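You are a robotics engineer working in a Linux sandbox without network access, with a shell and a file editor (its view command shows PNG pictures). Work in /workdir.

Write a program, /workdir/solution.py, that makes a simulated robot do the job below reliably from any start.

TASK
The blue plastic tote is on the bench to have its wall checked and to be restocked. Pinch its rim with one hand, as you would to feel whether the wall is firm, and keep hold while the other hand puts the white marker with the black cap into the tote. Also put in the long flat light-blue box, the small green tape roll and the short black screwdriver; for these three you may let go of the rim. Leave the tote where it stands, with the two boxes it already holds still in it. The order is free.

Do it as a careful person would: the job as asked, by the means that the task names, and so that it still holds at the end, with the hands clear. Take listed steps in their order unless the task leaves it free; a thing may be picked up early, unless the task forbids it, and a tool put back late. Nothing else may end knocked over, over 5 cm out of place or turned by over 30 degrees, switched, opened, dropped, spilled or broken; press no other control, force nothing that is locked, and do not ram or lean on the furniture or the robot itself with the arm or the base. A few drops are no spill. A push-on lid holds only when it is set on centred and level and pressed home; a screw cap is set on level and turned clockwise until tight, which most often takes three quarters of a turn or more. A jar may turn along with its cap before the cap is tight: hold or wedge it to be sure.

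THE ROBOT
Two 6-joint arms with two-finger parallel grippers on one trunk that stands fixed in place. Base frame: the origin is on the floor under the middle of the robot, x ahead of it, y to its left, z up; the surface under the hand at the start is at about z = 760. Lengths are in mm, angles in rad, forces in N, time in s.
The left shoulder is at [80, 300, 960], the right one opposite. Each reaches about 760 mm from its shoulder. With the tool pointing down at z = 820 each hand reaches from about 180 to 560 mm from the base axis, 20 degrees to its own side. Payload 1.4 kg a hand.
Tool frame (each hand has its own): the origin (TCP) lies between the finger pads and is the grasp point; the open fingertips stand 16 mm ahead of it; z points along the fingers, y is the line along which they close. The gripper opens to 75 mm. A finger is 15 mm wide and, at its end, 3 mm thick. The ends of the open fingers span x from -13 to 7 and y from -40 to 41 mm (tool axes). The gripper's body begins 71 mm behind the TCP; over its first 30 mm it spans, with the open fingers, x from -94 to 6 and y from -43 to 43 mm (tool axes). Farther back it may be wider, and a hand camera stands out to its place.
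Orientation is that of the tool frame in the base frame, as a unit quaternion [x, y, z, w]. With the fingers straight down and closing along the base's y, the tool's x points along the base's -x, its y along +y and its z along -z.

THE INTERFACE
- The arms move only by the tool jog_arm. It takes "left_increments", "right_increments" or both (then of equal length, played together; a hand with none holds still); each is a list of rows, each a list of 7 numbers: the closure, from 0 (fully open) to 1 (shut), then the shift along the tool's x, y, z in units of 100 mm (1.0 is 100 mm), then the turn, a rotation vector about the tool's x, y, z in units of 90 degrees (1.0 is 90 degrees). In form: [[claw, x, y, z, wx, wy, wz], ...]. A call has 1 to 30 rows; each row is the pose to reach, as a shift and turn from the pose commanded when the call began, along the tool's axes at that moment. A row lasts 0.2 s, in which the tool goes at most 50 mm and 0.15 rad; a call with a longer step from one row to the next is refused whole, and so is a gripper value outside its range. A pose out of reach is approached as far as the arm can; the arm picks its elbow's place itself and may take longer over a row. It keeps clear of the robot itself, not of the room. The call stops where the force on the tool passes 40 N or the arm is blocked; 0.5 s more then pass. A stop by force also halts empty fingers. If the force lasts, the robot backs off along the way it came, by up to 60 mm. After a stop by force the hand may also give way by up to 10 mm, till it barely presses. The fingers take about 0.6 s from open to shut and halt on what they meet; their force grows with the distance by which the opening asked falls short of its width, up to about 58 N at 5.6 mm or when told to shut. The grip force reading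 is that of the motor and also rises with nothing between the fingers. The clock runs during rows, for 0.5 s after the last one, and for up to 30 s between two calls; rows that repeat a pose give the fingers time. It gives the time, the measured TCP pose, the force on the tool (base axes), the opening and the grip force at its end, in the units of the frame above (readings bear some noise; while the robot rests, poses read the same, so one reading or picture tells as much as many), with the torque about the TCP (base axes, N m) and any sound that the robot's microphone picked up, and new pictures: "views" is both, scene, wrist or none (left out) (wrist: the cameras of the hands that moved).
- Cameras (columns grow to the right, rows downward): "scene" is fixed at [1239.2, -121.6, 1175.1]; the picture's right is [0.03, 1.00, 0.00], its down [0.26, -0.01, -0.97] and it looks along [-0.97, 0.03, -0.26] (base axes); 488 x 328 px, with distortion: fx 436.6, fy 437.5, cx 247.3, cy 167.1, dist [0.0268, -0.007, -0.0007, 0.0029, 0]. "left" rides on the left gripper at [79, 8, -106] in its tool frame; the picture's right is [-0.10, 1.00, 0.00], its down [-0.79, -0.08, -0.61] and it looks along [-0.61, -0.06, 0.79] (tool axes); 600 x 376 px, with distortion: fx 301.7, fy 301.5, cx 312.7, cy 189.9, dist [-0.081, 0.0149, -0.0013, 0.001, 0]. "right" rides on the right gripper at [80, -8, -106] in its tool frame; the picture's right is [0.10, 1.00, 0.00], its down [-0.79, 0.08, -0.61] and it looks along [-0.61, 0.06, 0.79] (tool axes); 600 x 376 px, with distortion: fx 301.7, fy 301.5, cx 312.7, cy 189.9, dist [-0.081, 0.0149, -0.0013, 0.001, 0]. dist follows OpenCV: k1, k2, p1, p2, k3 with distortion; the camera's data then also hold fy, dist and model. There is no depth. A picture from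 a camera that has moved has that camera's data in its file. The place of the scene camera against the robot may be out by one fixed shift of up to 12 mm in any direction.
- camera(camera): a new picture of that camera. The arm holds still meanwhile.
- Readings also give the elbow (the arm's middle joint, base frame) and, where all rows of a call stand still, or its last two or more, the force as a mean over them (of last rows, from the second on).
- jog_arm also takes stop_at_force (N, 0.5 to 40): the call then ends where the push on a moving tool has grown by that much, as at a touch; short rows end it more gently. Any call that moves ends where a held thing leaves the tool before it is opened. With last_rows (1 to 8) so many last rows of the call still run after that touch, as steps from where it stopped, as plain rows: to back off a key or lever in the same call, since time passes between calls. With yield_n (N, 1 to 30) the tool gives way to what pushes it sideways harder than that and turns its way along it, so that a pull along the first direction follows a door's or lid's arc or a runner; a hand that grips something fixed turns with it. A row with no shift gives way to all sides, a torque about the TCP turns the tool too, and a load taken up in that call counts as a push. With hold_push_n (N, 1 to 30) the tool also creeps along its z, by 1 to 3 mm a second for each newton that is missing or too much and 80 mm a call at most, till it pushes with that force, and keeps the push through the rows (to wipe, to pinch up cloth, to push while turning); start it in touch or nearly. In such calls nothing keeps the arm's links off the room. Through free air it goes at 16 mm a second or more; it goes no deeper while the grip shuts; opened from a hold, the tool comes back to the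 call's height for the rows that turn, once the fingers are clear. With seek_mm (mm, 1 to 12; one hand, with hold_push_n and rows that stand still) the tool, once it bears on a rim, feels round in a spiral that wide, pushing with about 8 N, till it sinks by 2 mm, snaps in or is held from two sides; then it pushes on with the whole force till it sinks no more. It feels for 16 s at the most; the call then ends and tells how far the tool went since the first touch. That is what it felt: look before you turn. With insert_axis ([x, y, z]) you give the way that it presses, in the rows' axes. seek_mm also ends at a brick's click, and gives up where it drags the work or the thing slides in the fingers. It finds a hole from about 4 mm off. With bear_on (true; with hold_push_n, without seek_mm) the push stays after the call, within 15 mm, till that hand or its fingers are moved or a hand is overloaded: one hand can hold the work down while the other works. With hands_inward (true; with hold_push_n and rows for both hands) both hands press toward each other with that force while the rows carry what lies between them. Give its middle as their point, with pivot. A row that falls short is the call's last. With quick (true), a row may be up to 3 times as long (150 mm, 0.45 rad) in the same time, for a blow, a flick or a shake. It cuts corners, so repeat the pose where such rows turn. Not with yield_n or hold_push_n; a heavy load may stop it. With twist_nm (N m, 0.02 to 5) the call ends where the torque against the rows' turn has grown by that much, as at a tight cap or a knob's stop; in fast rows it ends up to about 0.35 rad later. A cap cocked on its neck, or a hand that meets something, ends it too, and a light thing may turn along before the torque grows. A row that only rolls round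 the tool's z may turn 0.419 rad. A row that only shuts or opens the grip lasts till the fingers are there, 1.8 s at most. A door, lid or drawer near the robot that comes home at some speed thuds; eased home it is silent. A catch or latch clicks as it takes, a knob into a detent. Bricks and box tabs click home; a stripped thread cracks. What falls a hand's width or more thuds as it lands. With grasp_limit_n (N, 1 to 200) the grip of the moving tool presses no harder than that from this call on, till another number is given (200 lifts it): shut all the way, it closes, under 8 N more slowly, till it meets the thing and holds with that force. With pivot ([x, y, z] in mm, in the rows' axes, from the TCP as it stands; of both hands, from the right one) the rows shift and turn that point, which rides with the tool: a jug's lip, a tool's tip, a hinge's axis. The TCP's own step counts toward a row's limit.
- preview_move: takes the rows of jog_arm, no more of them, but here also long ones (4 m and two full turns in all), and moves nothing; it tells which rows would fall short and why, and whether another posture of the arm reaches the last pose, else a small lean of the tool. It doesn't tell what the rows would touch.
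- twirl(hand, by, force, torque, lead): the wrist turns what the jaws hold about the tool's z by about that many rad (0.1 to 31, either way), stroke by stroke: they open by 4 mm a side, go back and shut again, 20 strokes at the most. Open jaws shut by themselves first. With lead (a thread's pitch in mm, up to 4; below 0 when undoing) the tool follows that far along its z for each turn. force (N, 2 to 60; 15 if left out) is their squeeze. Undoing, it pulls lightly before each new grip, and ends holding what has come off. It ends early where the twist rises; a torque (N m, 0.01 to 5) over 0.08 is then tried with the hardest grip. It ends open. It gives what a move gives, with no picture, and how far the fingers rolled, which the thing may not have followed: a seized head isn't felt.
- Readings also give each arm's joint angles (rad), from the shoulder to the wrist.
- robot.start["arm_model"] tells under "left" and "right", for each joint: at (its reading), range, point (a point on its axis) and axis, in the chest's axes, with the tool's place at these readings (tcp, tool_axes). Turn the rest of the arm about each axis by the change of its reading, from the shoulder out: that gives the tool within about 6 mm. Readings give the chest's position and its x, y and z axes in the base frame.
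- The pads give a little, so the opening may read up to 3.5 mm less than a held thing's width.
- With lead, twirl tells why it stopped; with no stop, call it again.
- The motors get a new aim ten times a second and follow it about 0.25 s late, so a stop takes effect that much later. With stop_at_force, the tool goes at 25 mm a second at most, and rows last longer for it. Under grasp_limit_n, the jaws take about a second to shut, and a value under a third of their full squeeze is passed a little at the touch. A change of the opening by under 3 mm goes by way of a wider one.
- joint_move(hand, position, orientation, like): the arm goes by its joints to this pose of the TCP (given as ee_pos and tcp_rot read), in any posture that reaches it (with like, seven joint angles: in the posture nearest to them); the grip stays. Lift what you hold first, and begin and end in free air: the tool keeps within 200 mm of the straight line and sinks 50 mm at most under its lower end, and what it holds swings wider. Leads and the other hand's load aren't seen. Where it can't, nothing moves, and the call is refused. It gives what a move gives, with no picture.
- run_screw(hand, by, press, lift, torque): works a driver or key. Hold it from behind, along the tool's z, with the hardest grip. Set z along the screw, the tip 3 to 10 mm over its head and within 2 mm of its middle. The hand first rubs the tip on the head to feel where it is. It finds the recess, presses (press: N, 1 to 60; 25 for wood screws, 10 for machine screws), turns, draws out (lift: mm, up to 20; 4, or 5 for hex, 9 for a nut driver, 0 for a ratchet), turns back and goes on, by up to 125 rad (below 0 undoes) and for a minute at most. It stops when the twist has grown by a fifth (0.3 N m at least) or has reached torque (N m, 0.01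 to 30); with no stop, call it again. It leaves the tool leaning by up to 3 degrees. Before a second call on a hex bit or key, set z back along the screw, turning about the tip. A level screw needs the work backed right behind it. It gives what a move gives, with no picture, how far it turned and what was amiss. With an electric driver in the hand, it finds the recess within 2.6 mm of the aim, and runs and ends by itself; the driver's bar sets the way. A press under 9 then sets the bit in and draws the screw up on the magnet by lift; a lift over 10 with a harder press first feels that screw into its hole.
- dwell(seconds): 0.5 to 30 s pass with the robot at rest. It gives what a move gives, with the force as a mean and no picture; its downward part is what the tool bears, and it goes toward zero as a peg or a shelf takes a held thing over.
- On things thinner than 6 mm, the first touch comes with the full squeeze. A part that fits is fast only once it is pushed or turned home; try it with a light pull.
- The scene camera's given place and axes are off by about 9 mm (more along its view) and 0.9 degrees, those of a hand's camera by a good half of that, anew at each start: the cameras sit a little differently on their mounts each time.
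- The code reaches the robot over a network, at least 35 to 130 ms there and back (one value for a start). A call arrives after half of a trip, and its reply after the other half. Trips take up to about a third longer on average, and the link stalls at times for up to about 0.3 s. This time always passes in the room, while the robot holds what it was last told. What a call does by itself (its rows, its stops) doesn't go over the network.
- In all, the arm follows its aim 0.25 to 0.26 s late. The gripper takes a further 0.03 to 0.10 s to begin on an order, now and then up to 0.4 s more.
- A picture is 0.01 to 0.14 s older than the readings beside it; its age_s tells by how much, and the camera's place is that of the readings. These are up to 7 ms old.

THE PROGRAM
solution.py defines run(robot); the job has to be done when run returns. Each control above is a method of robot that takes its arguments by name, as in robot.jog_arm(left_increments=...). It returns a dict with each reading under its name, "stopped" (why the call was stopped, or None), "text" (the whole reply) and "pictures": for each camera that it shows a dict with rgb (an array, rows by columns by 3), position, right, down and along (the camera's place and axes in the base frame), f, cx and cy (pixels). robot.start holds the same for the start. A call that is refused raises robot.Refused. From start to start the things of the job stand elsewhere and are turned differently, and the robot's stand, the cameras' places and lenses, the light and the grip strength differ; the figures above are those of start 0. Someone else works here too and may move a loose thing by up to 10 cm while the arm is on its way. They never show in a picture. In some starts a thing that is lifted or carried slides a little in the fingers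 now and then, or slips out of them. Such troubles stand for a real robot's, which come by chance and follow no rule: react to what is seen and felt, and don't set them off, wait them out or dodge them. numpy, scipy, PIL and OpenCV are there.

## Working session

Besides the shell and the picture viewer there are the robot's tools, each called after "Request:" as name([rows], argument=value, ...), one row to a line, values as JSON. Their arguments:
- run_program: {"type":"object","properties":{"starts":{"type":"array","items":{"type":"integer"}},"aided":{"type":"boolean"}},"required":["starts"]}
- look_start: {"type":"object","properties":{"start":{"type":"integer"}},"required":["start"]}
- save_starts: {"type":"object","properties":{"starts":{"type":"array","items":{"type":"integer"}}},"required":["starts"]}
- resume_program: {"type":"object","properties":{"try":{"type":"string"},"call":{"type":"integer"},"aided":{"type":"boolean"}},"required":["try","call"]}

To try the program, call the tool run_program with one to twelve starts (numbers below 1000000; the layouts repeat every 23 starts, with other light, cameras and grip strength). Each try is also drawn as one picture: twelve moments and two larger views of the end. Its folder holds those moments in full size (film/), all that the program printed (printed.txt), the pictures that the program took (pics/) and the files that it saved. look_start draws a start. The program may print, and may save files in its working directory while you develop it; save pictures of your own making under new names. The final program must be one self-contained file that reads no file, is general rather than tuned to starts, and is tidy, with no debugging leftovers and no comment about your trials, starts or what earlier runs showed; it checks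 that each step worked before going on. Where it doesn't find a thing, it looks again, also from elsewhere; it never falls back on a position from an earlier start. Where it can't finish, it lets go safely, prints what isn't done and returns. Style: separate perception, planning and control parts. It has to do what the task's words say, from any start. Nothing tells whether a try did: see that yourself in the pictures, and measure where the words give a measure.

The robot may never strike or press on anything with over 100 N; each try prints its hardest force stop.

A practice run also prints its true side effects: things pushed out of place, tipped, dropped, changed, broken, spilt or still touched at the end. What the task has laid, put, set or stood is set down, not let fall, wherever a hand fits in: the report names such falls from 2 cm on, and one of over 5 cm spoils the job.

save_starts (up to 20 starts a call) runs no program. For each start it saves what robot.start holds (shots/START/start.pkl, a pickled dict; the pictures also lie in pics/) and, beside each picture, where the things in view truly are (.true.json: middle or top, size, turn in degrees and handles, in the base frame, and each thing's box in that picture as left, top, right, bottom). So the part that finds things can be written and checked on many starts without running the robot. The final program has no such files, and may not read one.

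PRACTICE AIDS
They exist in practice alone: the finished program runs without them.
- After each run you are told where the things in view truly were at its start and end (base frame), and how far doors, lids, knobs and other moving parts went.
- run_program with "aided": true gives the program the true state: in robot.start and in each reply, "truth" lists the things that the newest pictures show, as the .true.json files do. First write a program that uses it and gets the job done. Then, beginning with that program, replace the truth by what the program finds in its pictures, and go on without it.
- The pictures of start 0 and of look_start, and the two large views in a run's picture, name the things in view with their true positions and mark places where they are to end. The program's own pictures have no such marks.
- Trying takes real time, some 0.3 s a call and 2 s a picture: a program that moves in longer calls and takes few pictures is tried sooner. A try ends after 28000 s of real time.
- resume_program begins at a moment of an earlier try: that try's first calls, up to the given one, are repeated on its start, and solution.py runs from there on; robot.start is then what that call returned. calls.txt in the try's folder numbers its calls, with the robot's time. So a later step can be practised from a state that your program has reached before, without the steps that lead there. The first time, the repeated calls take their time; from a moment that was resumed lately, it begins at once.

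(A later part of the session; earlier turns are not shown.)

Request:
run_program(starts=[600,601,602,603,604,605,606,607,608,609,610,611])

```text
start 600: the program ran to its end; ended at 244 s after 163 calls; force stops 0; side effects: none; picture: runs/041_start600/film.png
truly, at the start (base frame, mm): marker pen middle [390.0, -279.0, 769.0], turned -176.0 degrees; blue tote middle [436.0, 27.0, 804.0], turned -148.0 degrees; nozzle strip box middle [398.0, 342.0, 770.0], turned -33.0 degrees; insulating tape middle [604.0, 454.0, 769.0], turned -72.0 degrees; stubby screwdriver middle [463.0, -467.0, 776.0], turned 162.0 degrees; lint-free foam pad middle [635.0, -325.0, 776.0]; filter box middle [478.0, 41.0, 795.0], turned -58.0 degrees; swab box middle [399.0, 4.0, 795.0], turned -58.0 degrees; blue print button middle [685.0, -212.0, 788.0], slid to -0.0 (shut 0.0, open 4.0); ink cartridge middle [727.0, 260.0, 835.0], turned -90.0 degrees; bench scale tare button middle [634.0, -525.0, 779.0], slid to -0.0 (shut 0.0, open 2.0); cartridge drawer middle [480.0, -90.0, 609.0], slid to 0.0 (shut 0.0, open 340.0); proof printer power switch middle [750.0, -212.0, 790.0], turned to 90.0 degrees (shut 0.0, open 90.0); bench scale middle [720.0, -470.0, 769.0], turned -90.0 degrees; lab beaker middle [770.0, -330.0, 807.0], turned -90.0 degrees; proof head middle [792.0, 260.0, 865.0], slid to 0.0 (shut 0.0, open 350.0)
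truly, at the end (base frame, mm): marker pen middle [445.0, 11.0, 834.0], turned -58.0 degrees; blue tote middle [436.0, 27.0, 804.0], turned -148.0 degrees; nozzle strip box middle [474.0, 55.0, 836.0], turned -59.0 degrees; insulating tape middle [361.0, 58.0, 835.0], turned -52.0 degrees; stubby screwdriver middle [419.0, -33.0, 842.0], turned -59.0 degrees; swab box middle [400.0, 4.0, 795.0], turned -58.0 degrees; filter box middle [478.0, 41.0, 795.0], turned -58.0 degrees; lint-free foam pad middle [635.0, -325.0, 776.0]; tool drawer middle [480.0, 360.0, 609.0], slid to 0.0 (shut 0.0, open 340.0)
truly, parts that move: blue print button slides from 0 (shut) to 4 (open) mm: -0 at the start, -0 to -0 on the way, -0 at the end; bench scale tare button slides from 0 (shut) to 2 (open) mm: -0 at the start, -0 to -0 on the way, -0 at the end; cartridge drawer slides from 0 (shut) to 340 (open) mm: 0 at the start, 0 to 0 on the way, 0 at the end; proof printer power switch turns from 0 (shut) to 90 (open) degrees: 90 at the start, 90 to 90 on the way, 90 at the end; proof head slides from 0 (shut) to 350 (open) mm: 0 at the start, 0 to 0 on the way, 0 at the end; tape drawer slides from 0 (shut) to 340 (open) mm: 0 at the start, 0 to 0 on the way, 0 at the end; tool drawer slides from 0 (shut) to 340 (open) mm: 0 at the start, 0 to 0 on the way, 0 at the end
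light-blue box: it has slipped out of the fingers
The marker is in the tote.
The light-blue box is in the tote.
The tape roll is in the tote.
The screwdriver is in the tote.

start 601: the program ran to its end; ended at 220 s after 140 calls; force stops 0; side effects: none; picture: runs/041_start601/film.png
truly, at the start (base frame, mm): marker pen middle [352.0, -207.0, 769.0], turned -172.0 degrees; blue tote middle [419.0, -19.0, 804.0], turned -173.0 degrees; nozzle strip box middle [357.0, 250.0, 770.0], turned 47.0 degrees; insulating tape middle [462.0, 501.0, 769.0], turned -44.0 degrees; stubby screwdriver middle [456.0, -444.0, 776.0], turned 65.0 degrees; lint-free foam pad middle [585.0, -325.0, 776.0]; blue print button middle [635.0, -212.0, 788.0], slid to -0.0 (shut 0.0, open 4.0); ink cartridge middle [677.0, 260.0, 835.0], turned -90.0 degrees; swab box middle [376.0, -24.0, 795.0], turned -83.0 degrees; filter box middle [463.0, -24.0, 795.0], turned -83.0 degrees; bench scale tare button middle [584.0, -525.0, 779.0], slid to -0.0 (shut 0.0, open 2.0); proof printer power switch middle [700.0, -212.0, 790.0], turned to 90.0 degrees (shut 0.0, open 90.0); lab beaker middle [720.0, -330.0, 807.0], turned -90.0 degrees; bench scale middle [670.0, -470.0, 769.0], turned -90.0 degrees; proof head middle [742.0, 260.0, 865.0], slid to 0.0 (shut 0.0, open 350.0); rubber stamp middle [580.0, -615.0, 799.0], turned -90.0 degrees
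truly, at the end (base frame, mm): marker pen middle [420.0, -38.0, 834.0], turned -83.0 degrees; blue tote middle [419.0, -20.0, 804.0], turned -173.0 degrees; nozzle strip box middle [466.0, -9.0, 836.0], turned -83.0 degrees; insulating tape middle [365.0, 40.0, 835.0], turned -159.0 degrees; stubby screwdriver middle [378.0, -68.0, 842.0], turned -83.0 degrees; lint-free foam pad middle [585.0, -325.0, 776.0]; swab box middle [377.0, -25.0, 795.0], turned -83.0 degrees; bench scale tare button middle [584.0, -525.0, 779.0], slid to -0.0 (shut 0.0, open 2.0); filter box middle [463.0, -25.0, 795.0], turned -83.0 degrees; tool drawer middle [430.0, 360.0, 609.0], slid to 0.0 (shut 0.0, open 340.0); blue print button middle [635.0, -212.0, 788.0], slid to -0.0 (shut 0.0, open 4.0); ink cartridge middle [677.0, 260.0, 835.0], turned -90.0 degrees; rubber stamp middle [580.0, -615.0, 799.0], turned -90.0 degrees
truly, parts that move: blue print button slides from 0 (shut) to 4 (open) mm: -0 at the start, -0 to -0 on the way, -0 at the end; bench scale tare button slides from 0 (shut) to 2 (open) mm: -0 at the start, -0 to -0 on the way, -0 at the end; proof printer power switch turns from 0 (shut) to 90 (open) degrees: 90 at the start, 90 to 90 on the way, 90 at the end; proof head slides from 0 (shut) to 350 (open) mm: 0 at the start, 0 to 0 on the way, 0 at the end; tool drawer slides from 0 (shut) to 340 (open) mm: 0 at the start, 0 to 0 on the way, 0 at the end; cartridge drawer slides from 0 (shut) to 340 (open) mm: 0 at the start, 0 to 0 on the way, 0 at the end; tape drawer slides from 0 (shut) to 340 (open) mm: 0 at the start, 0 to 0 on the way, 0 at the end
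The marker is in the tote.
The light-blue box is in the tote.
The tape roll is in the tote.
The screwdriver is in the tote.

start 602: the program ran to its end; ended at 282 s after 183 calls; force stops 0; side effects: none; picture: runs/041_start602/film.png
truly, at the start (base frame, mm): marker pen middle [443.0, -242.0, 769.0], turned -20.0 degrees; blue tote middle [482.0, -71.0, 804.0], turned 99.0 degrees; nozzle strip box middle [436.0, 256.0, 770.0], turned 149.0 degrees; insulating tape middle [583.0, 402.0, 769.0], turned -64.0 degrees; stubby screwdriver middle [397.0, -360.0, 776.0], turned -100.0 degrees; filter box middle [479.0, -115.0, 795.0], turned -171.0 degrees; lint-free foam pad middle [635.0, -325.0, 776.0]; swab box middle [475.0, -29.0, 795.0], turned -171.0 degrees; blue print button middle [685.0, -212.0, 788.0], slid to -0.0 (shut 0.0, open 4.0); ink cartridge middle [727.0, 260.0, 835.0], turned -90.0 degrees; bench scale tare button middle [634.0, -525.0, 779.0], slid to -0.0 (shut 0.0, open 2.0); cartridge drawer middle [480.0, -90.0, 609.0], slid to 0.0 (shut 0.0, open 340.0); proof printer power switch middle [750.0, -212.0, 790.0], turned to 90.0 degrees (shut 0.0, open 90.0); bench scale middle [720.0, -470.0, 769.0], turned -90.0 degrees; lab beaker middle [770.0, -330.0, 807.0], turned -90.0 degrees; proof head middle [792.0, 260.0, 865.0], slid to 0.0 (shut 0.0, open 350.0)
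truly, at the end (base frame, mm): marker pen middle [517.0, -137.0, 834.0], turned 9.0 degrees; blue tote middle [482.0, -71.0, 804.0], turned 99.0 degrees; nozzle strip box middle [465.0, -23.0, 836.0], turned -171.0 degrees; insulating tape middle [420.0, -96.0, 835.0], turned -156.0 degrees; stubby screwdriver middle [524.0, -74.0, 842.0], turned 10.0 degrees; filter box middle [480.0, -118.0, 795.0], turned -171.0 degrees; swab box middle [475.0, -29.0, 795.0], turned -171.0 degrees; lint-free foam pad middle [635.0, -325.0, 776.0]; tool drawer middle [480.0, 360.0, 609.0], slid to 0.0 (shut 0.0, open 340.0)
truly, parts that move: blue print button slides from 0 (shut) to 4 (open) mm: -0 at the start, -0 to -0 on the way, -0 at the end; bench scale tare button slides from 0 (shut) to 2 (open) mm: -0 at the start, -0 to -0 on the way, -0 at the end; cartridge drawer slides from 0 (shut) to 340 (open) mm: 0 at the start, 0 to 0 on the way, 0 at the end; proof printer power switch turns from 0 (shut) to 90 (open) degrees: 90 at the start, 90 to 90 on the way, 90 at the end; proof head slides from 0 (shut) to 350 (open) mm: 0 at the start, 0 to 0 on the way, 0 at the end; tape drawer slides from 0 (shut) to 340 (open) mm: 0 at the start, 0 to 0 on the way, 0 at the end; tool drawer slides from 0 (shut) to 340 (open) mm: 0 at the start, 0 to 0 on the way, 0 at the end
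marker: the marker isn't seen where it was
screwdriver: it has slipped out of the fingers
The marker is in the tote.
The light-blue box is in the tote.
The tape roll is in the tote.
The screwdriver is in the tote.

start 603: the program ran to its end; ended at 278 s after 190 calls; force stops 0; side effects: none; picture: runs/041_start603/film.png
truly, at the start (base frame, mm): marker pen middle [480.0, -250.0, 769.0], turned 0.0 degrees; blue tote middle [465.0, -39.0, 804.0], turned 154.0 degrees; nozzle strip box middle [425.0, 209.0, 770.0], turned -174.0 degrees; insulating tape middle [561.0, 440.0, 769.0], turned 171.0 degrees; stubby screwdriver middle [484.0, -457.0, 776.0], turned -31.0 degrees; lint-free foam pad middle [635.0, -325.0, 776.0]; filter box middle [499.0, -67.0, 795.0], turned -116.0 degrees; tool drawer middle [480.0, 360.0, 609.0], slid to 0.0 (shut 0.0, open 340.0); swab box middle [426.0, -20.0, 795.0], turned -116.0 degrees; blue print button middle [685.0, -212.0, 788.0], slid to -0.0 (shut 0.0, open 4.0); ink cartridge middle [727.0, 260.0, 835.0], turned -90.0 degrees; cartridge drawer middle [480.0, -90.0, 609.0], slid to 0.0 (shut 0.0, open 340.0); proof printer power switch middle [750.0, -212.0, 790.0], turned to 90.0 degrees (shut 0.0, open 90.0); bench scale middle [720.0, -470.0, 769.0], turned -90.0 degrees; lab beaker middle [770.0, -330.0, 807.0], turned -90.0 degrees; proof head middle [792.0, 260.0, 865.0], slid to 0.0 (shut 0.0, open 350.0)
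truly, at the end (base frame, mm): marker pen middle [461.0, -54.0, 834.0], turned 63.0 degrees; blue tote middle [467.0, -40.0, 804.0], turned 153.0 degrees; nozzle strip box middle [423.0, -19.0, 836.0], turned 63.0 degrees; insulating tape middle [539.0, -3.0, 835.0], turned 127.0 degrees; stubby screwdriver middle [485.0, -99.0, 842.0], turned 65.0 degrees; filter box middle [501.0, -68.0, 795.0], turned -117.0 degrees; swab box middle [428.0, -20.0, 795.0], turned -117.0 degrees; lint-free foam pad middle [635.0, -325.0, 776.0]; tool drawer middle [480.0, 360.0, 609.0], slid to 0.0 (shut 0.0, open 340.0); bench scale tare button middle [634.0, -525.0, 779.0], slid to -0.0 (shut 0.0, open 2.0)
truly, parts that move: tool drawer slides from 0 (shut) to 340 (open) mm: 0 at the start, 0 to 0 on the way, 0 at the end; blue print button slides from 0 (shut) to 4 (open) mm: -0 at the start, -0 to -0 on the way, -0 at the end; cartridge drawer slides from 0 (shut) to 340 (open) mm: 0 at the start, 0 to 0 on the way, 0 at the end; proof printer power switch turns from 0 (shut) to 90 (open) degrees: 90 at the start, 90 to 90 on the way, 90 at the end; proof head slides from 0 (shut) to 350 (open) mm: 0 at the start, 0 to 0 on the way, 0 at the end; tape drawer slides from 0 (shut) to 340 (open) mm: 0 at the start, 0 to 0 on the way, 0 at the end; bench scale tare button slides from 0 (shut) to 2 (open) mm: -0 at the start, -0 to -0 on the way, -0 at the end
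marker: it has slipped out of the fingers
screwdriver: it has slipped out of the fingers
The marker is in the tote.
The light-blue box is in the tote.
The tape roll is in the tote.
The screwdriver is in the tote.

start 604: the program ran to its end; ended at 216 s after 140 calls; force stops 0; side effects: none; picture: runs/041_start604/film.png
truly, at the start (base frame, mm): marker pen middle [422.0, -324.0, 769.0], turned -95.0 degrees; blue tote middle [469.0, 0.0, 804.0], turned -2.0 degrees; nozzle strip box middle [431.0, 265.0, 770.0], turned -109.0 degrees; insulating tape middle [551.0, 313.0, 769.0], turned 26.0 degrees; stubby screwdriver middle [567.0, -364.0, 776.0], turned -58.0 degrees; filter box middle [426.0, 12.0, 795.0], turned 88.0 degrees; lint-free foam pad middle [685.0, -325.0, 776.0]; tool drawer middle [530.0, 360.0, 609.0], slid to 0.0 (shut 0.0, open 340.0); swab box middle [512.0, -2.0, 795.0], turned 88.0 degrees; blue print button middle [735.0, -212.0, 788.0], slid to -0.0 (shut 0.0, open 4.0); cartridge drawer middle [530.0, -90.0, 609.0], slid to 0.0 (shut 0.0, open 340.0); ink cartridge middle [777.0, 260.0, 835.0], turned -90.0 degrees; tape drawer middle [530.0, -540.0, 609.0], slid to 0.0 (shut 0.0, open 340.0); proof printer power switch middle [800.0, -212.0, 790.0], turned to 90.0 degrees (shut 0.0, open 90.0); bench scale middle [770.0, -470.0, 769.0], turned -90.0 degrees; lab beaker middle [820.0, -330.0, 807.0], turned -90.0 degrees
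truly, at the end (base frame, mm): marker pen middle [467.0, -17.0, 834.0], turned -93.0 degrees; blue tote middle [469.0, 0.0, 804.0], turned -2.0 degrees; nozzle strip box middle [421.0, 8.0, 836.0], turned -92.0 degrees; insulating tape middle [521.0, 62.0, 835.0], turned 22.0 degrees; stubby screwdriver middle [527.0, -41.0, 842.0], turned 88.0 degrees; filter box middle [427.0, 12.0, 795.0], turned 88.0 degrees
truly, parts that move: tool drawer slides from 0 (shut) to 340 (open) mm: 0 at the start, 0 to 0 on the way, 0 at the end; blue print button slides from 0 (shut) to 4 (open) mm: -0 at the start, -0 to -0 on the way, -0 at the end; cartridge drawer slides from 0 (shut) to 340 (open) mm: 0 at the start, 0 to 0 on the way, 0 at the end; tape drawer slides from 0 (shut) to 340 (open) mm: 0 at the start, 0 to 0 on the way, 0 at the end; proof printer power switch turns from 0 (shut) to 90 (open) degrees: 90 at the start, 90 to 90 on the way, 90 at the end; bench scale tare button slides from 0 (shut) to 2 (open) mm: -0 at the start, -0 to -0 on the way, -0 at the end; proof head slides from 0 (shut) to 350 (open) mm: 0 at the start, 0 to 0 on the way, 0 at the end
The marker is in the tote.
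The light-blue box is in the tote.
The tape roll is in the tote.
The screwdriver is in the tote.

start 605: the program ran to its end; ended at 265 s after 175 calls; force stops 0; side effects: none; picture: runs/041_start605/film.png
truly, at the start (base frame, mm): marker pen middle [561.0, -244.0, 769.0], turned 61.0 degrees; blue tote middle [527.0, 2.0, 804.0], turned 14.0 degrees; nozzle strip box middle [519.0, 318.0, 770.0], turned 8.0 degrees; insulating tape middle [518.0, 568.0, 769.0], turned -31.0 degrees; stubby screwdriver middle [578.0, -417.0, 776.0], turned -166.0 degrees; lint-free foam pad middle [685.0, -275.0, 776.0]; filter box middle [483.0, 1.0, 795.0], turned 104.0 degrees; tool drawer middle [530.0, 410.0, 609.0], slid to 0.0 (shut 0.0, open 340.0); swab box middle [569.0, 13.0, 795.0], turned 104.0 degrees; tape drawer middle [530.0, -490.0, 609.0], slid to 0.0 (shut 0.0, open 340.0); blue print button middle [735.0, -162.0, 788.0], slid to -0.0 (shut 0.0, open 4.0); ink cartridge middle [777.0, 310.0, 835.0], turned -90.0 degrees; rubber stamp middle [680.0, -565.0, 799.0], turned -90.0 degrees; cartridge drawer middle [530.0, -40.0, 609.0], slid to 0.0 (shut 0.0, open 340.0); bench scale middle [770.0, -420.0, 769.0], turned -90.0 degrees; lab beaker middle [820.0, -280.0, 807.0], turned -90.0 degrees
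truly, at the end (base frame, mm): marker pen middle [532.0, -13.0, 834.0], turned 104.0 degrees; blue tote middle [527.0, 2.0, 804.0], turned 14.0 degrees; nozzle strip box middle [478.0, -2.0, 836.0], turned -75.0 degrees; insulating tape middle [558.0, 76.0, 835.0], turned -50.0 degrees; stubby screwdriver middle [591.0, -25.0, 842.0], turned -74.0 degrees; filter box middle [483.0, -1.0, 795.0], turned 104.0 degrees
truly, parts that move: tool drawer slides from 0 (shut) to 340 (open) mm: 0 at the start, 0 to 0 on the way, 0 at the end; tape drawer slides from 0 (shut) to 340 (open) mm: 0 at the start, 0 to 0 on the way, 0 at the end; blue print button slides from 0 (shut) to 4 (open) mm: -0 at the start, -0 to -0 on the way, -0 at the end; cartridge drawer slides from 0 (shut) to 340 (open) mm: 0 at the start, 0 to 0 on the way, 0 at the end; proof printer power switch turns from 0 (shut) to 90 (open) degrees: 90 at the start, 90 to 90 on the way, 90 at the end; bench scale tare button slides from 0 (shut) to 2 (open) mm: -0 at the start, -0 to -0 on the way, -0 at the end; proof head slides from 0 (shut) to 350 (open) mm: 0 at the start, 0 to 0 on the way, 0 at the end
The marker is in the tote.
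The light-blue box is in the tote.
The tape roll is in the tote.
The screwdriver is in the tote.

start 606: the program ran to its end; ended at 228 s after 139 calls; force stops 0; side effects: none; picture: runs/041_start606/film.png
truly, at the start (base frame, mm): marker pen middle [513.0, -277.0, 769.0], turned -76.0 degrees; blue tote middle [422.0, -40.0, 804.0], turned -5.0 degrees; nozzle strip box middle [480.0, 257.0, 770.0], turned -136.0 degrees; insulating tape middle [374.0, 399.0, 769.0], turned 79.0 degrees; stubby screwdriver middle [453.0, -423.0, 776.0], turned 160.0 degrees; lint-free foam pad middle [635.0, -325.0, 776.0]; swab box middle [465.0, -44.0, 795.0], turned 85.0 degrees; filter box middle [380.0, -26.0, 795.0], turned 85.0 degrees; blue print button middle [685.0, -212.0, 788.0], slid to -0.0 (shut 0.0, open 4.0); ink cartridge middle [727.0, 260.0, 835.0], turned -90.0 degrees; bench scale tare button middle [634.0, -525.0, 779.0], slid to -0.0 (shut 0.0, open 2.0); cartridge drawer middle [480.0, -90.0, 609.0], slid to 0.0 (shut 0.0, open 340.0); proof printer power switch middle [750.0, -212.0, 790.0], turned to 90.0 degrees (shut 0.0, open 90.0); bench scale middle [720.0, -470.0, 769.0], turned -90.0 degrees; lab beaker middle [770.0, -330.0, 807.0], turned -90.0 degrees; proof head middle [792.0, 260.0, 865.0], slid to 0.0 (shut 0.0, open 350.0)
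truly, at the end (base frame, mm): marker pen middle [419.0, -59.0, 834.0], turned -95.0 degrees; blue tote middle [422.0, -40.0, 804.0], turned -5.0 degrees; nozzle strip box middle [374.0, -29.0, 836.0], turned 85.0 degrees; insulating tape middle [476.0, 21.0, 835.0], turned 74.0 degrees; stubby screwdriver middle [471.0, -85.0, 842.0], turned -96.0 degrees; filter box middle [380.0, -26.0, 795.0], turned 85.0 degrees; swab box middle [465.0, -44.0, 795.0], turned 84.0 degrees; lint-free foam pad middle [635.0, -325.0, 776.0]; tool drawer middle [480.0, 360.0, 609.0], slid to 0.0 (shut 0.0, open 340.0)
truly, parts that move: blue print button slides from 0 (shut) to 4 (open) mm: -0 at the start, -0 to -0 on the way, -0 at the end; bench scale tare button slides from 0 (shut) to 2 (open) mm: -0 at the start, -0 to -0 on the way, -0 at the end; cartridge drawer slides from 0 (shut) to 340 (open) mm: 0 at the start, 0 to 0 on the way, 0 at the end; proof printer power switch turns from 0 (shut) to 90 (open) degrees: 90 at the start, 90 to 90 on the way, 90 at the end; proof head slides from 0 (shut) to 350 (open) mm: 0 at the start, 0 to 0 on the way, 0 at the end; tape drawer slides from 0 (shut) to 340 (open) mm: 0 at the start, 0 to 0 on the way, 0 at the end; tool drawer slides from 0 (shut) to 340 (open) mm: 0 at the start, 0 to 0 on the way, 0 at the end
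The marker is in the tote.
The light-blue box is in the tote.
The tape roll is in the tote.
The screwdriver is in the tote.

start 607: the program ran to its end; ended at 219 s after 138 calls; force stops 0; side effects: none; picture: runs/041_start607/film.png
truly, at the start (base frame, mm): marker pen middle [434.0, -227.0, 769.0], turned 88.0 degrees; blue tote middle [455.0, 5.0, 804.0], turned 96.0 degrees; nozzle strip box middle [402.0, 181.0, 770.0], turned -9.0 degrees; insulating tape middle [393.0, 321.0, 769.0], turned 67.0 degrees; stubby screwdriver middle [385.0, -433.0, 776.0], turned 40.0 degrees; lint-free foam pad middle [635.0, -325.0, 776.0]; swab box middle [450.0, 48.0, 795.0], turned -174.0 degrees; filter box middle [450.0, -39.0, 795.0], turned -174.0 degrees; blue print button middle [685.0, -212.0, 788.0], slid to -0.0 (shut 0.0, open 4.0); bench scale tare button middle [634.0, -525.0, 779.0], slid to -0.0 (shut 0.0, open 2.0); cartridge drawer middle [480.0, -90.0, 609.0], slid to 0.0 (shut 0.0, open 340.0); proof printer power switch middle [750.0, -212.0, 790.0], turned to 90.0 degrees (shut 0.0, open 90.0); bench scale middle [720.0, -470.0, 769.0], turned -90.0 degrees; lab beaker middle [770.0, -330.0, 807.0], turned -90.0 degrees; proof head middle [792.0, 260.0, 865.0], slid to 0.0 (shut 0.0, open 350.0); rubber stamp middle [630.0, -615.0, 799.0], turned -90.0 degrees
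truly, at the end (base frame, mm): marker pen middle [431.0, 0.0, 833.0], turned 6.0 degrees; blue tote middle [455.0, 5.0, 804.0], turned 96.0 degrees; nozzle strip box middle [446.0, 52.0, 836.0], turned 7.0 degrees; insulating tape middle [526.0, -38.0, 835.0], turned 14.0 degrees; stubby screwdriver middle [418.0, -46.0, 842.0], turned 5.0 degrees; swab box middle [451.0, 45.0, 795.0], turned -175.0 degrees; filter box middle [451.0, -39.0, 795.0], turned -174.0 degrees; lint-free foam pad middle [635.0, -325.0, 776.0]; tool drawer middle [480.0, 360.0, 609.0], slid to 0.0 (shut 0.0, open 340.0)
truly, parts that move: blue print button slides from 0 (shut) to 4 (open) mm: -0 at the start, -0 to -0 on the way, -0 at the end; bench scale tare button slides from 0 (shut) to 2 (open) mm: -0 at the start, -0 to -0 on the way, -0 at the end; cartridge drawer slides from 0 (shut) to 340 (open) mm: 0 at the start, 0 to 0 on the way, 0 at the end; proof printer power switch turns from 0 (shut) to 90 (open) degrees: 90 at the start, 90 to 90 on the way, 90 at the end; proof head slides from 0 (shut) to 350 (open) mm: 0 at the start, 0 to 0 on the way, 0 at the end; tape drawer slides from 0 (shut) to 340 (open) mm: 0 at the start, 0 to 0 on the way, 0 at the end; tool drawer slides from 0 (shut) to 340 (open) mm: 0 at the start, 0 to 0 on the way, 0 at the end
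The marker is in the tote.
The light-blue box is in the tote.
The tape roll is in the tote.
The screwdriver is in the tote.

start 608: the program ran to its end; ended at 217 s after 143 calls; force stops 0; side effects: none; picture: runs/041_start608/film.png
truly, at the start (base frame, mm): marker pen middle [554.0, -239.0, 769.0], turned 81.0 degrees; blue tote middle [527.0, -10.0, 804.0], turned -92.0 degrees; nozzle strip box middle [443.0, 269.0, 770.0], turned 4.0 degrees; insulating tape middle [629.0, 320.0, 769.0], turned 76.0 degrees; stubby screwdriver middle [559.0, -362.0, 776.0], turned -179.0 degrees; swab box middle [526.0, -53.0, 795.0], turned -2.0 degrees; lint-free foam pad middle [685.0, -325.0, 776.0]; tool drawer middle [530.0, 360.0, 609.0], slid to 0.0 (shut 0.0, open 340.0); filter box middle [538.0, 33.0, 795.0], turned -2.0 degrees; blue print button middle [735.0, -212.0, 788.0], slid to -0.0 (shut 0.0, open 4.0); cartridge drawer middle [530.0, -90.0, 609.0], slid to 0.0 (shut 0.0, open 340.0); bench scale tare button middle [684.0, -525.0, 779.0], slid to -0.0 (shut 0.0, open 2.0); ink cartridge middle [777.0, 260.0, 835.0], turned -90.0 degrees; tape drawer middle [530.0, -540.0, 609.0], slid to 0.0 (shut 0.0, open 340.0); proof printer power switch middle [800.0, -212.0, 790.0], turned to 90.0 degrees (shut 0.0, open 90.0); bench scale middle [770.0, -470.0, 769.0], turned -90.0 degrees
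truly, at the end (base frame, mm): marker pen middle [506.0, -11.0, 833.0], turned -2.0 degrees; blue tote middle [527.0, -10.0, 804.0], turned -92.0 degrees; nozzle strip box middle [530.0, 37.0, 836.0], turned -2.0 degrees; insulating tape middle [457.0, -55.0, 835.0], turned -14.0 degrees; stubby screwdriver middle [573.0, -34.0, 842.0], turned 176.0 degrees; swab box middle [525.0, -54.0, 795.0], turned -2.0 degrees
truly, parts that move: tool drawer slides from 0 (shut) to 340 (open) mm: 0 at the start, 0 to 0 on the way, 0 at the end; blue print button slides from 0 (shut) to 4 (open) mm: -0 at the start, -0 to -0 on the way, -0 at the end; cartridge drawer slides from 0 (shut) to 340 (open) mm: 0 at the start, 0 to 0 on the way, 0 at the end; bench scale tare button slides from 0 (shut) to 2 (open) mm: -0 at the start, -0 to -0 on the way, -0 at the end; tape drawer slides from 0 (shut) to 340 (open) mm: 0 at the start, 0 to 0 on the way, 0 at the end; proof printer power switch turns from 0 (shut) to 90 (open) degrees: 90 at the start, 90 to 90 on the way, 90 at the end; proof head slides from 0 (shut) to 350 (open) mm: 0 at the start, 0 to 0 on the way, 0 at the end; cleaner spray bottle trigger turns from 0 (shut) to 20 (open) degrees: -0 at the start, -0 to -0 on the way, -0 at the end
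The marker is in the tote.
The light-blue box is in the tote.
The tape roll is in the tote.
The screwdriver is in the tote.

start 609: the program ran to its end; ended at 218 s after 142 calls; force stops 0; side effects: none; picture: runs/041_start609/film.png
truly, at the start (base frame, mm): marker pen middle [519.0, -236.0, 769.0], turned 116.0 degrees; blue tote middle [550.0, 33.0, 804.0], turned -171.0 degrees; nozzle strip box middle [532.0, 298.0, 770.0], turned -25.0 degrees; insulating tape middle [516.0, 414.0, 769.0], turned 175.0 degrees; stubby screwdriver middle [507.0, -456.0, 776.0], turned -43.0 degrees; lint-free foam pad middle [685.0, -325.0, 776.0]; swab box middle [508.0, 26.0, 795.0], turned -81.0 degrees; tool drawer middle [530.0, 360.0, 609.0], slid to 0.0 (shut 0.0, open 340.0); filter box middle [594.0, 30.0, 795.0], turned -81.0 degrees; blue print button middle [735.0, -212.0, 788.0], slid to -0.0 (shut 0.0, open 4.0); cartridge drawer middle [530.0, -90.0, 609.0], slid to 0.0 (shut 0.0, open 340.0); ink cartridge middle [777.0, 260.0, 835.0], turned -90.0 degrees; tape drawer middle [530.0, -540.0, 609.0], slid to 0.0 (shut 0.0, open 340.0); proof printer power switch middle [800.0, -212.0, 790.0], turned to 90.0 degrees (shut 0.0, open 90.0); bench scale middle [770.0, -470.0, 769.0], turned -90.0 degrees; lab beaker middle [820.0, -330.0, 807.0], turned -90.0 degrees
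truly, at the end (base frame, mm): marker pen middle [554.0, 13.0, 835.0], turned 99.0 degrees; blue tote middle [550.0, 33.0, 804.0], turned -171.0 degrees; nozzle strip box middle [503.0, 25.0, 836.0], turned -80.0 degrees; insulating tape middle [588.0, 103.0, 835.0], turned 168.0 degrees; stubby screwdriver middle [622.0, -4.0, 842.0], turned 101.0 degrees; swab box middle [508.0, 26.0, 795.0], turned -81.0 degrees; lint-free foam pad middle [685.0, -325.0, 776.0]
truly, parts that move: tool drawer slides from 0 (shut) to 340 (open) mm: 0 at the start, 0 to 0 on the way, 0 at the end; blue print button slides from 0 (shut) to 4 (open) mm: -0 at the start, -0 to -0 on the way, -0 at the end; cartridge drawer slides from 0 (shut) to 340 (open) mm: 0 at the start, 0 to 0 on the way, 0 at the end; tape drawer slides from 0 (shut) to 340 (open) mm: 0 at the start, 0 to 0 on the way, 0 at the end; proof printer power switch turns from 0 (shut) to 90 (open) degrees: 90 at the start, 90 to 90 on the way, 90 at the end; bench scale tare button slides from 0 (shut) to 2 (open) mm: -0 at the start, -0 to -0 on the way, -0 at the end; proof head slides from 0 (shut) to 350 (open) mm: 0 at the start, 0 to 0 on the way, 0 at the end
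The marker is in the tote.
The light-blue box is in the tote.
The tape roll is in the tote.
The screwdriver is in the tote.

start 610: the program ran to its end; ended at 209 s after 141 calls; force stops 0; side effects: none; picture: runs/041_start610/film.png
truly, at the start (base frame, mm): marker pen middle [505.0, -289.0, 769.0], turned 11.0 degrees; blue tote middle [540.0, -50.0, 804.0], turned 0.0 degrees; nozzle strip box middle [572.0, 171.0, 770.0], turned 162.0 degrees; insulating tape middle [623.0, 471.0, 769.0], turned -37.0 degrees; stubby screwdriver middle [548.0, -370.0, 776.0], turned -159.0 degrees; filter box middle [497.0, -40.0, 795.0], turned 90.0 degrees; tool drawer middle [530.0, 310.0, 609.0], slid to 0.0 (shut 0.0, open 340.0); lint-free foam pad middle [685.0, -375.0, 776.0]; swab box middle [583.0, -50.0, 795.0], turned 90.0 degrees; cartridge drawer middle [530.0, -140.0, 609.0], slid to 0.0 (shut 0.0, open 340.0); blue print button middle [735.0, -262.0, 788.0], slid to -0.0 (shut 0.0, open 4.0); ink cartridge middle [777.0, 210.0, 835.0], turned -90.0 degrees; bench scale tare button middle [684.0, -575.0, 779.0], slid to -0.0 (shut 0.0, open 2.0); proof printer power switch middle [800.0, -262.0, 790.0], turned to 90.0 degrees (shut 0.0, open 90.0); tape drawer middle [530.0, -590.0, 609.0], slid to 0.0 (shut 0.0, open 340.0); lab beaker middle [820.0, -380.0, 807.0], turned -90.0 degrees
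truly, at the end (base frame, mm): marker pen middle [542.0, -43.0, 834.0], turned 90.0 degrees; blue tote middle [540.0, -50.0, 804.0], turned 0.0 degrees; nozzle strip box middle [492.0, -51.0, 836.0], turned 90.0 degrees; insulating tape middle [589.0, 13.0, 835.0], turned -93.0 degrees; stubby screwdriver middle [579.0, -113.0, 842.0], turned -150.0 degrees; filter box middle [497.0, -40.0, 795.0], turned 90.0 degrees
truly, parts that move: tool drawer slides from 0 (shut) to 340 (open) mm: 0 at the start, 0 to 0 on the way, 0 at the end; cartridge drawer slides from 0 (shut) to 340 (open) mm: 0 at the start, 0 to 0 on the way, 0 at the end; blue print button slides from 0 (shut) to 4 (open) mm: -0 at the start, -0 to -0 on the way, -0 at the end; bench scale tare button slides from 0 (shut) to 2 (open) mm: -0 at the start, -0 to -0 on the way, -0 at the end; proof printer power switch turns from 0 (shut) to 90 (open) degrees: 90 at the start, 90 to 90 on the way, 90 at the end; tape drawer slides from 0 (shut) to 340 (open) mm: 0 at the start, 0 to 0 on the way, 0 at the end; proof head slides from 0 (shut) to 350 (open) mm: 0 at the start, 0 to 0 on the way, 0 at the end; cleaner spray bottle trigger turns from 0 (shut) to 20 (open) degrees: -0 at the start, -0 to -0 on the way, -0 at the end
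The marker is in the tote.
The light-blue box is in the tote.
The tape roll is in the tote.
The screwdriver is in the tote.

start 611: the program ran to its end; ended at 249 s after 158 calls; force stops 0; side effects: none; picture: runs/041_start611/film.png
truly, at the start (base frame, mm): marker pen middle [508.0, -377.0, 769.0], turned -67.0 degrees; blue tote middle [451.0, -82.0, 804.0], turned -174.0 degrees; nozzle strip box middle [553.0, 299.0, 770.0], turned -89.0 degrees; insulating tape middle [475.0, 359.0, 769.0], turned -99.0 degrees; stubby screwdriver middle [378.0, -385.0, 776.0], turned -36.0 degrees; tool drawer middle [480.0, 310.0, 609.0], slid to 0.0 (shut 0.0, open 340.0); tape drawer middle [480.0, -590.0, 609.0], slid to 0.0 (shut 0.0, open 340.0); ink cartridge middle [727.0, 210.0, 835.0], turned -90.0 degrees; rubber stamp middle [630.0, -665.0, 799.0], turned -90.0 degrees; lint-free foam pad middle [635.0, -375.0, 776.0]; swab box middle [408.0, -87.0, 795.0], turned -84.0 degrees; proof head middle [792.0, 210.0, 865.0], slid to 0.0 (shut 0.0, open 350.0); filter box middle [495.0, -87.0, 795.0], turned -84.0 degrees; bench scale middle [720.0, -520.0, 769.0], turned -90.0 degrees; proof sheet middle [740.0, 30.0, 782.0], its own corners [[686.0, 103.0, 782.0], [689.0, -45.0, 782.0], [794.0, -43.0, 782.0], [791.0, 105.0, 782.0]], 100% lying open; proof sheet middle [805.0, 440.0, 760.0], its own corners [[758.0, 517.0, 760.0], [747.0, 370.0, 760.0], [852.0, 363.0, 760.0], [863.0, 510.0, 760.0]], 100% lying open
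truly, at the end (base frame, mm): marker pen middle [451.0, -104.0, 834.0], turned -84.0 degrees; blue tote middle [452.0, -82.0, 804.0], turned -174.0 degrees; nozzle strip box middle [401.0, -83.0, 836.0], turned -84.0 degrees; insulating tape middle [491.0, -12.0, 835.0], turned -108.0 degrees; stubby screwdriver middle [512.0, -115.0, 842.0], turned 95.0 degrees; swab box middle [409.0, -87.0, 795.0], turned -84.0 degrees; filter box middle [493.0, -88.0, 795.0], turned -85.0 degrees; lint-free foam pad middle [635.0, -375.0, 776.0]; tool drawer middle [480.0, 310.0, 609.0], slid to 0.0 (shut 0.0, open 340.0); blue print button middle [685.0, -262.0, 788.0], slid to -0.0 (shut 0.0, open 4.0)
truly, parts that move: tool drawer slides from 0 (shut) to 340 (open) mm: 0 at the start, 0 to 0 on the way, 0 at the end; tape drawer slides from 0 (shut) to 340 (open) mm: 0 at the start, 0 to 0 on the way, 0 at the end; proof head slides from 0 (shut) to 350 (open) mm: 0 at the start, 0 to 0 on the way, 0 at the end; blue print button slides from 0 (shut) to 4 (open) mm: -0 at the start, -0 to -0 on the way, -0 at the end; bench scale tare button slides from 0 (shut) to 2 (open) mm: -0 at the start, -0 to -0 on the way, -0 at the end; cartridge drawer slides from 0 (shut) to 340 (open) mm: 0 at the start, 0 to 0 on the way, 0 at the end; proof printer power switch turns from 0 (shut) to 90 (open) degrees: 90 at the start, 90 to 90 on the way, 90 at the end
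marker: the marker isn't seen where it was
The marker is in the tote.
The light-blue box is in the tote.
The tape roll is in the tote.
The screwdriver is in the tote.
```

View /workdir/runs/041_start603/film.png

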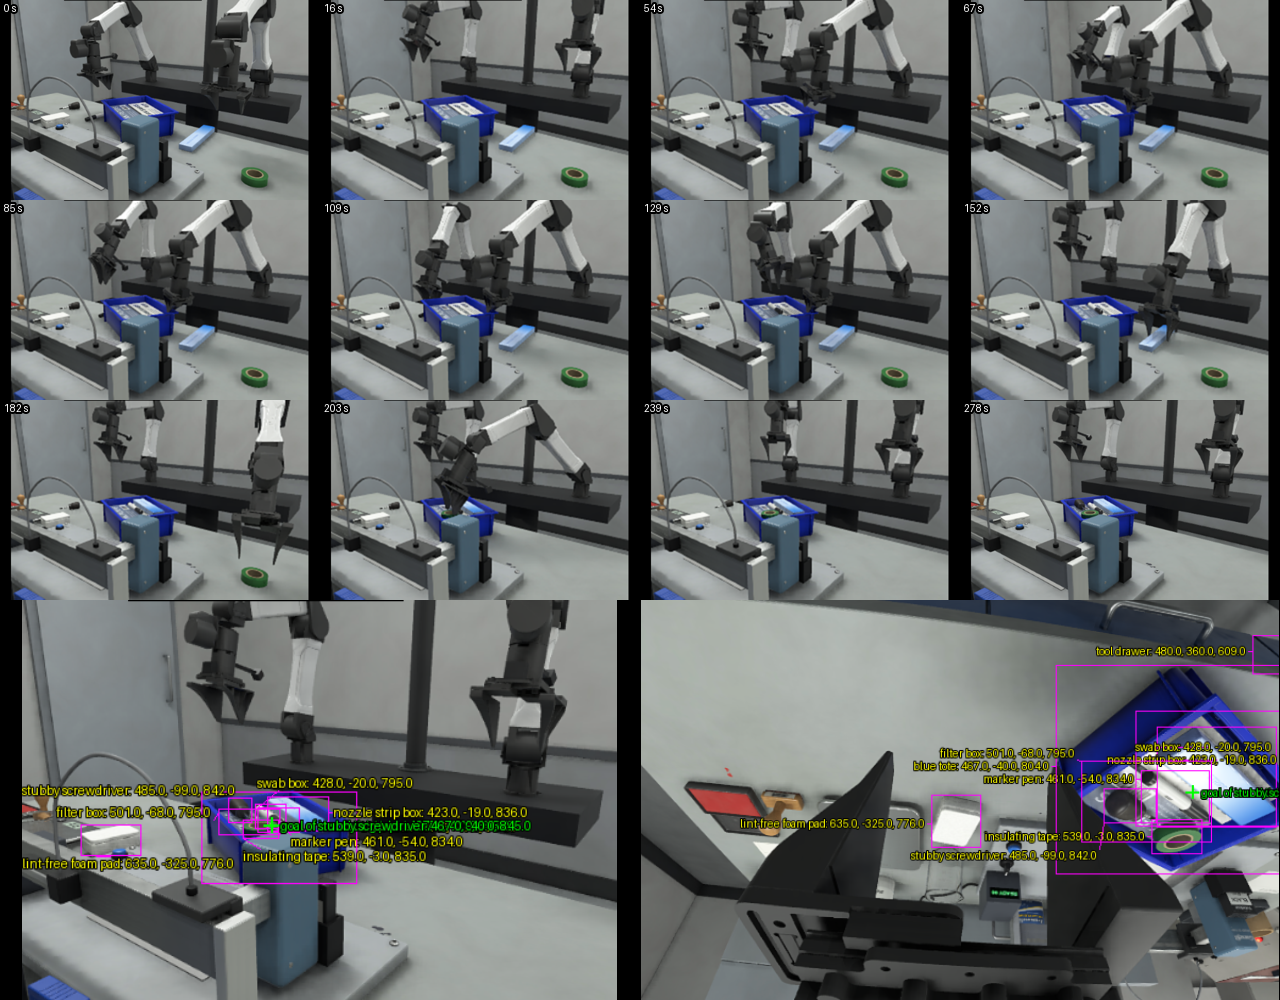

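```bash
cd /workdir && ls runs/041_start603 && head -c 1500 runs/041_start603/calls.txt && echo && ls runs/041_start603/film && ls runs/041_start603/pics | head -80
```

```text
calls.txt
film
film.png
pics
printed.txt
solution.py
1 1.0 s jog_arm
2 2.7 s jog_arm
3 3.5 s jog_arm
4 5.0 s jog_arm
5 5.8 s jog_arm
6 8.2 s jog_arm
7 8.9 s jog_arm
8 10.8 s jog_arm
9 11.5 s jog_arm
10 12.7 s jog_arm
11 13.8 s jog_arm
12 15.4 s jog_arm
13 16.1 s jog_arm
14 17.7 s jog_arm
15 18.5 s jog_arm
16 20.8 s jog_arm
17 21.6 s jog_arm
18 23.4 s jog_arm
19 24.1 s jog_arm
20 25.3 s jog_arm
21 48.6 s jog_arm
22 49.4 s jog_arm
23 50.8 s jog_arm
24 51.9 s jog_arm
25 52.7 s jog_arm
26 53.5 s jog_arm
27 54.3 s jog_arm
28 55.6 s jog_arm
29 56.3 s jog_arm
30 57.2 s jog_arm
31 58.1 s jog_arm
32 61.3 s jog_arm
33 66.5 s jog_arm
34 67.3 s jog_arm
35 68.6 s jog_arm
36 70.5 s jog_arm
37 71.3 s jog_arm
38 72.2 s jog_arm
39 73.0 s jog_arm
40 74.1 s jog_arm
41 74.9 s jog_arm
42 76.1 s jog_arm
43 76.9 s jog_arm
44 79.6 s jog_arm
45 82.0 s jog_arm
46 82.7 s jog_arm
47 83.9 s jog_arm
48 84.6 s jog_arm
49 86.4 s jog_arm
50 87.2 s jog_arm
51 88.7 s jog_arm
52 89.5 s jog_arm
53 91.9 s jog_arm
54 92.6 s jog_arm
55 94.4 s jog_arm
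56 95.1 s jog_arm
57 96.3 s jog_arm
58 103.0 s jog_arm
59 103.7 s jog_arm
60 105.8 s jog_arm
61 107.4 s jog_arm
62 108.1 s jog_arm
63 109.0 s jog_arm
64 109.8 s jog_arm
65 111.0 s jog_arm
66 111.7 s jog_arm
67 112.6 s jog_arm
68 115.2 s jog_arm
69 116.8 s jog_arm
70 117.5 s jog_arm
71 118.4 s jog_arm
72 121.0 s jog_arm
73 121.7 s jog_arm
74 122.6 s jog_arm
75 123.4 s jog_arm
76 124.6 s jog_arm
77 125.5 s jog_arm
78 126.7 s jog_arm
79 127.8 s jog_arm
80 128.8 s jog_arm
81 129.8 s jog_arm
82 130.5 s jog_arm
83 131.8 s jog_
00_0s.png
01_16s.png
02_54s.png
03_67s.png
04_85s.png
05_109s.png
06_129s.png
07_152s.png
08_182s.png
09_203s.png
10_239s.png
11_278s.png
000_left.json
000_left.png
000_right.json
000_right.png
000_scene.json
000_scene.png
003_left.json
003_left.png
006_left.json
006_left.png
008_left.json
008_left.png
011_left.json
011_left.png
015_right.json
015_right.png
018_right.json
018_right.png
020_right.json
020_right.png
023_right.json
023_right.png
027_left.json
027_left.png
030_left.json
030_left.png
035_left.json
035_left.png
042_right.json
042_right.png
045_right.json
045_right.png
050_right.json
050_right.png
056_right.json
056_right.png
061_right.json
061_right.png
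063_right.json
063_right.png
066_right.json
066_right.png
068_right.json
068_right.png
072_right.json
072_right.png
075_right.json
075_right.png
080_right.json
080_right.png
085_right.json
085_right.png
088_right.json
088_right.png
099_right.json
099_right.png
106_left.json
106_left.png
110_left.json
110_left.png
115_left.json
115_left.png
120_left.json
120_left.png
124_left.json
124_left.png
134_left.json
134_left.png
137_left.json
137_left.png
141_left.json
141_left.png
145_left.json
145_left.png
150_left.json
150_left.png
153_left.json
153_left.png
163_left.json
163_left.png
```

```bash
cd /workdir && python3 - <<'E'
from PIL import Image
import glob
rows=[]
for s in range(600,612):
    im=Image.open(f'runs/041_start{s}/film.png')
    # moments 2..6
    tiles=[im.crop((320*(i%4),200*(i//4),320*(i%4)+320,200*(i//4)+200)) for i in (2,3,4,5,6,11)]
    rows.append(tiles)
for k in range(2):
    W=Image.new('RGB',(320*6,200*6))
    for r,t in enumerate(rows[k*6:k*6+6]):
        for c,x in enumerate(t): W.paste(x,(320*c,200*r))
    W.save(f'dev/sheet{k}.png')
E
```

```text
(no output)
```

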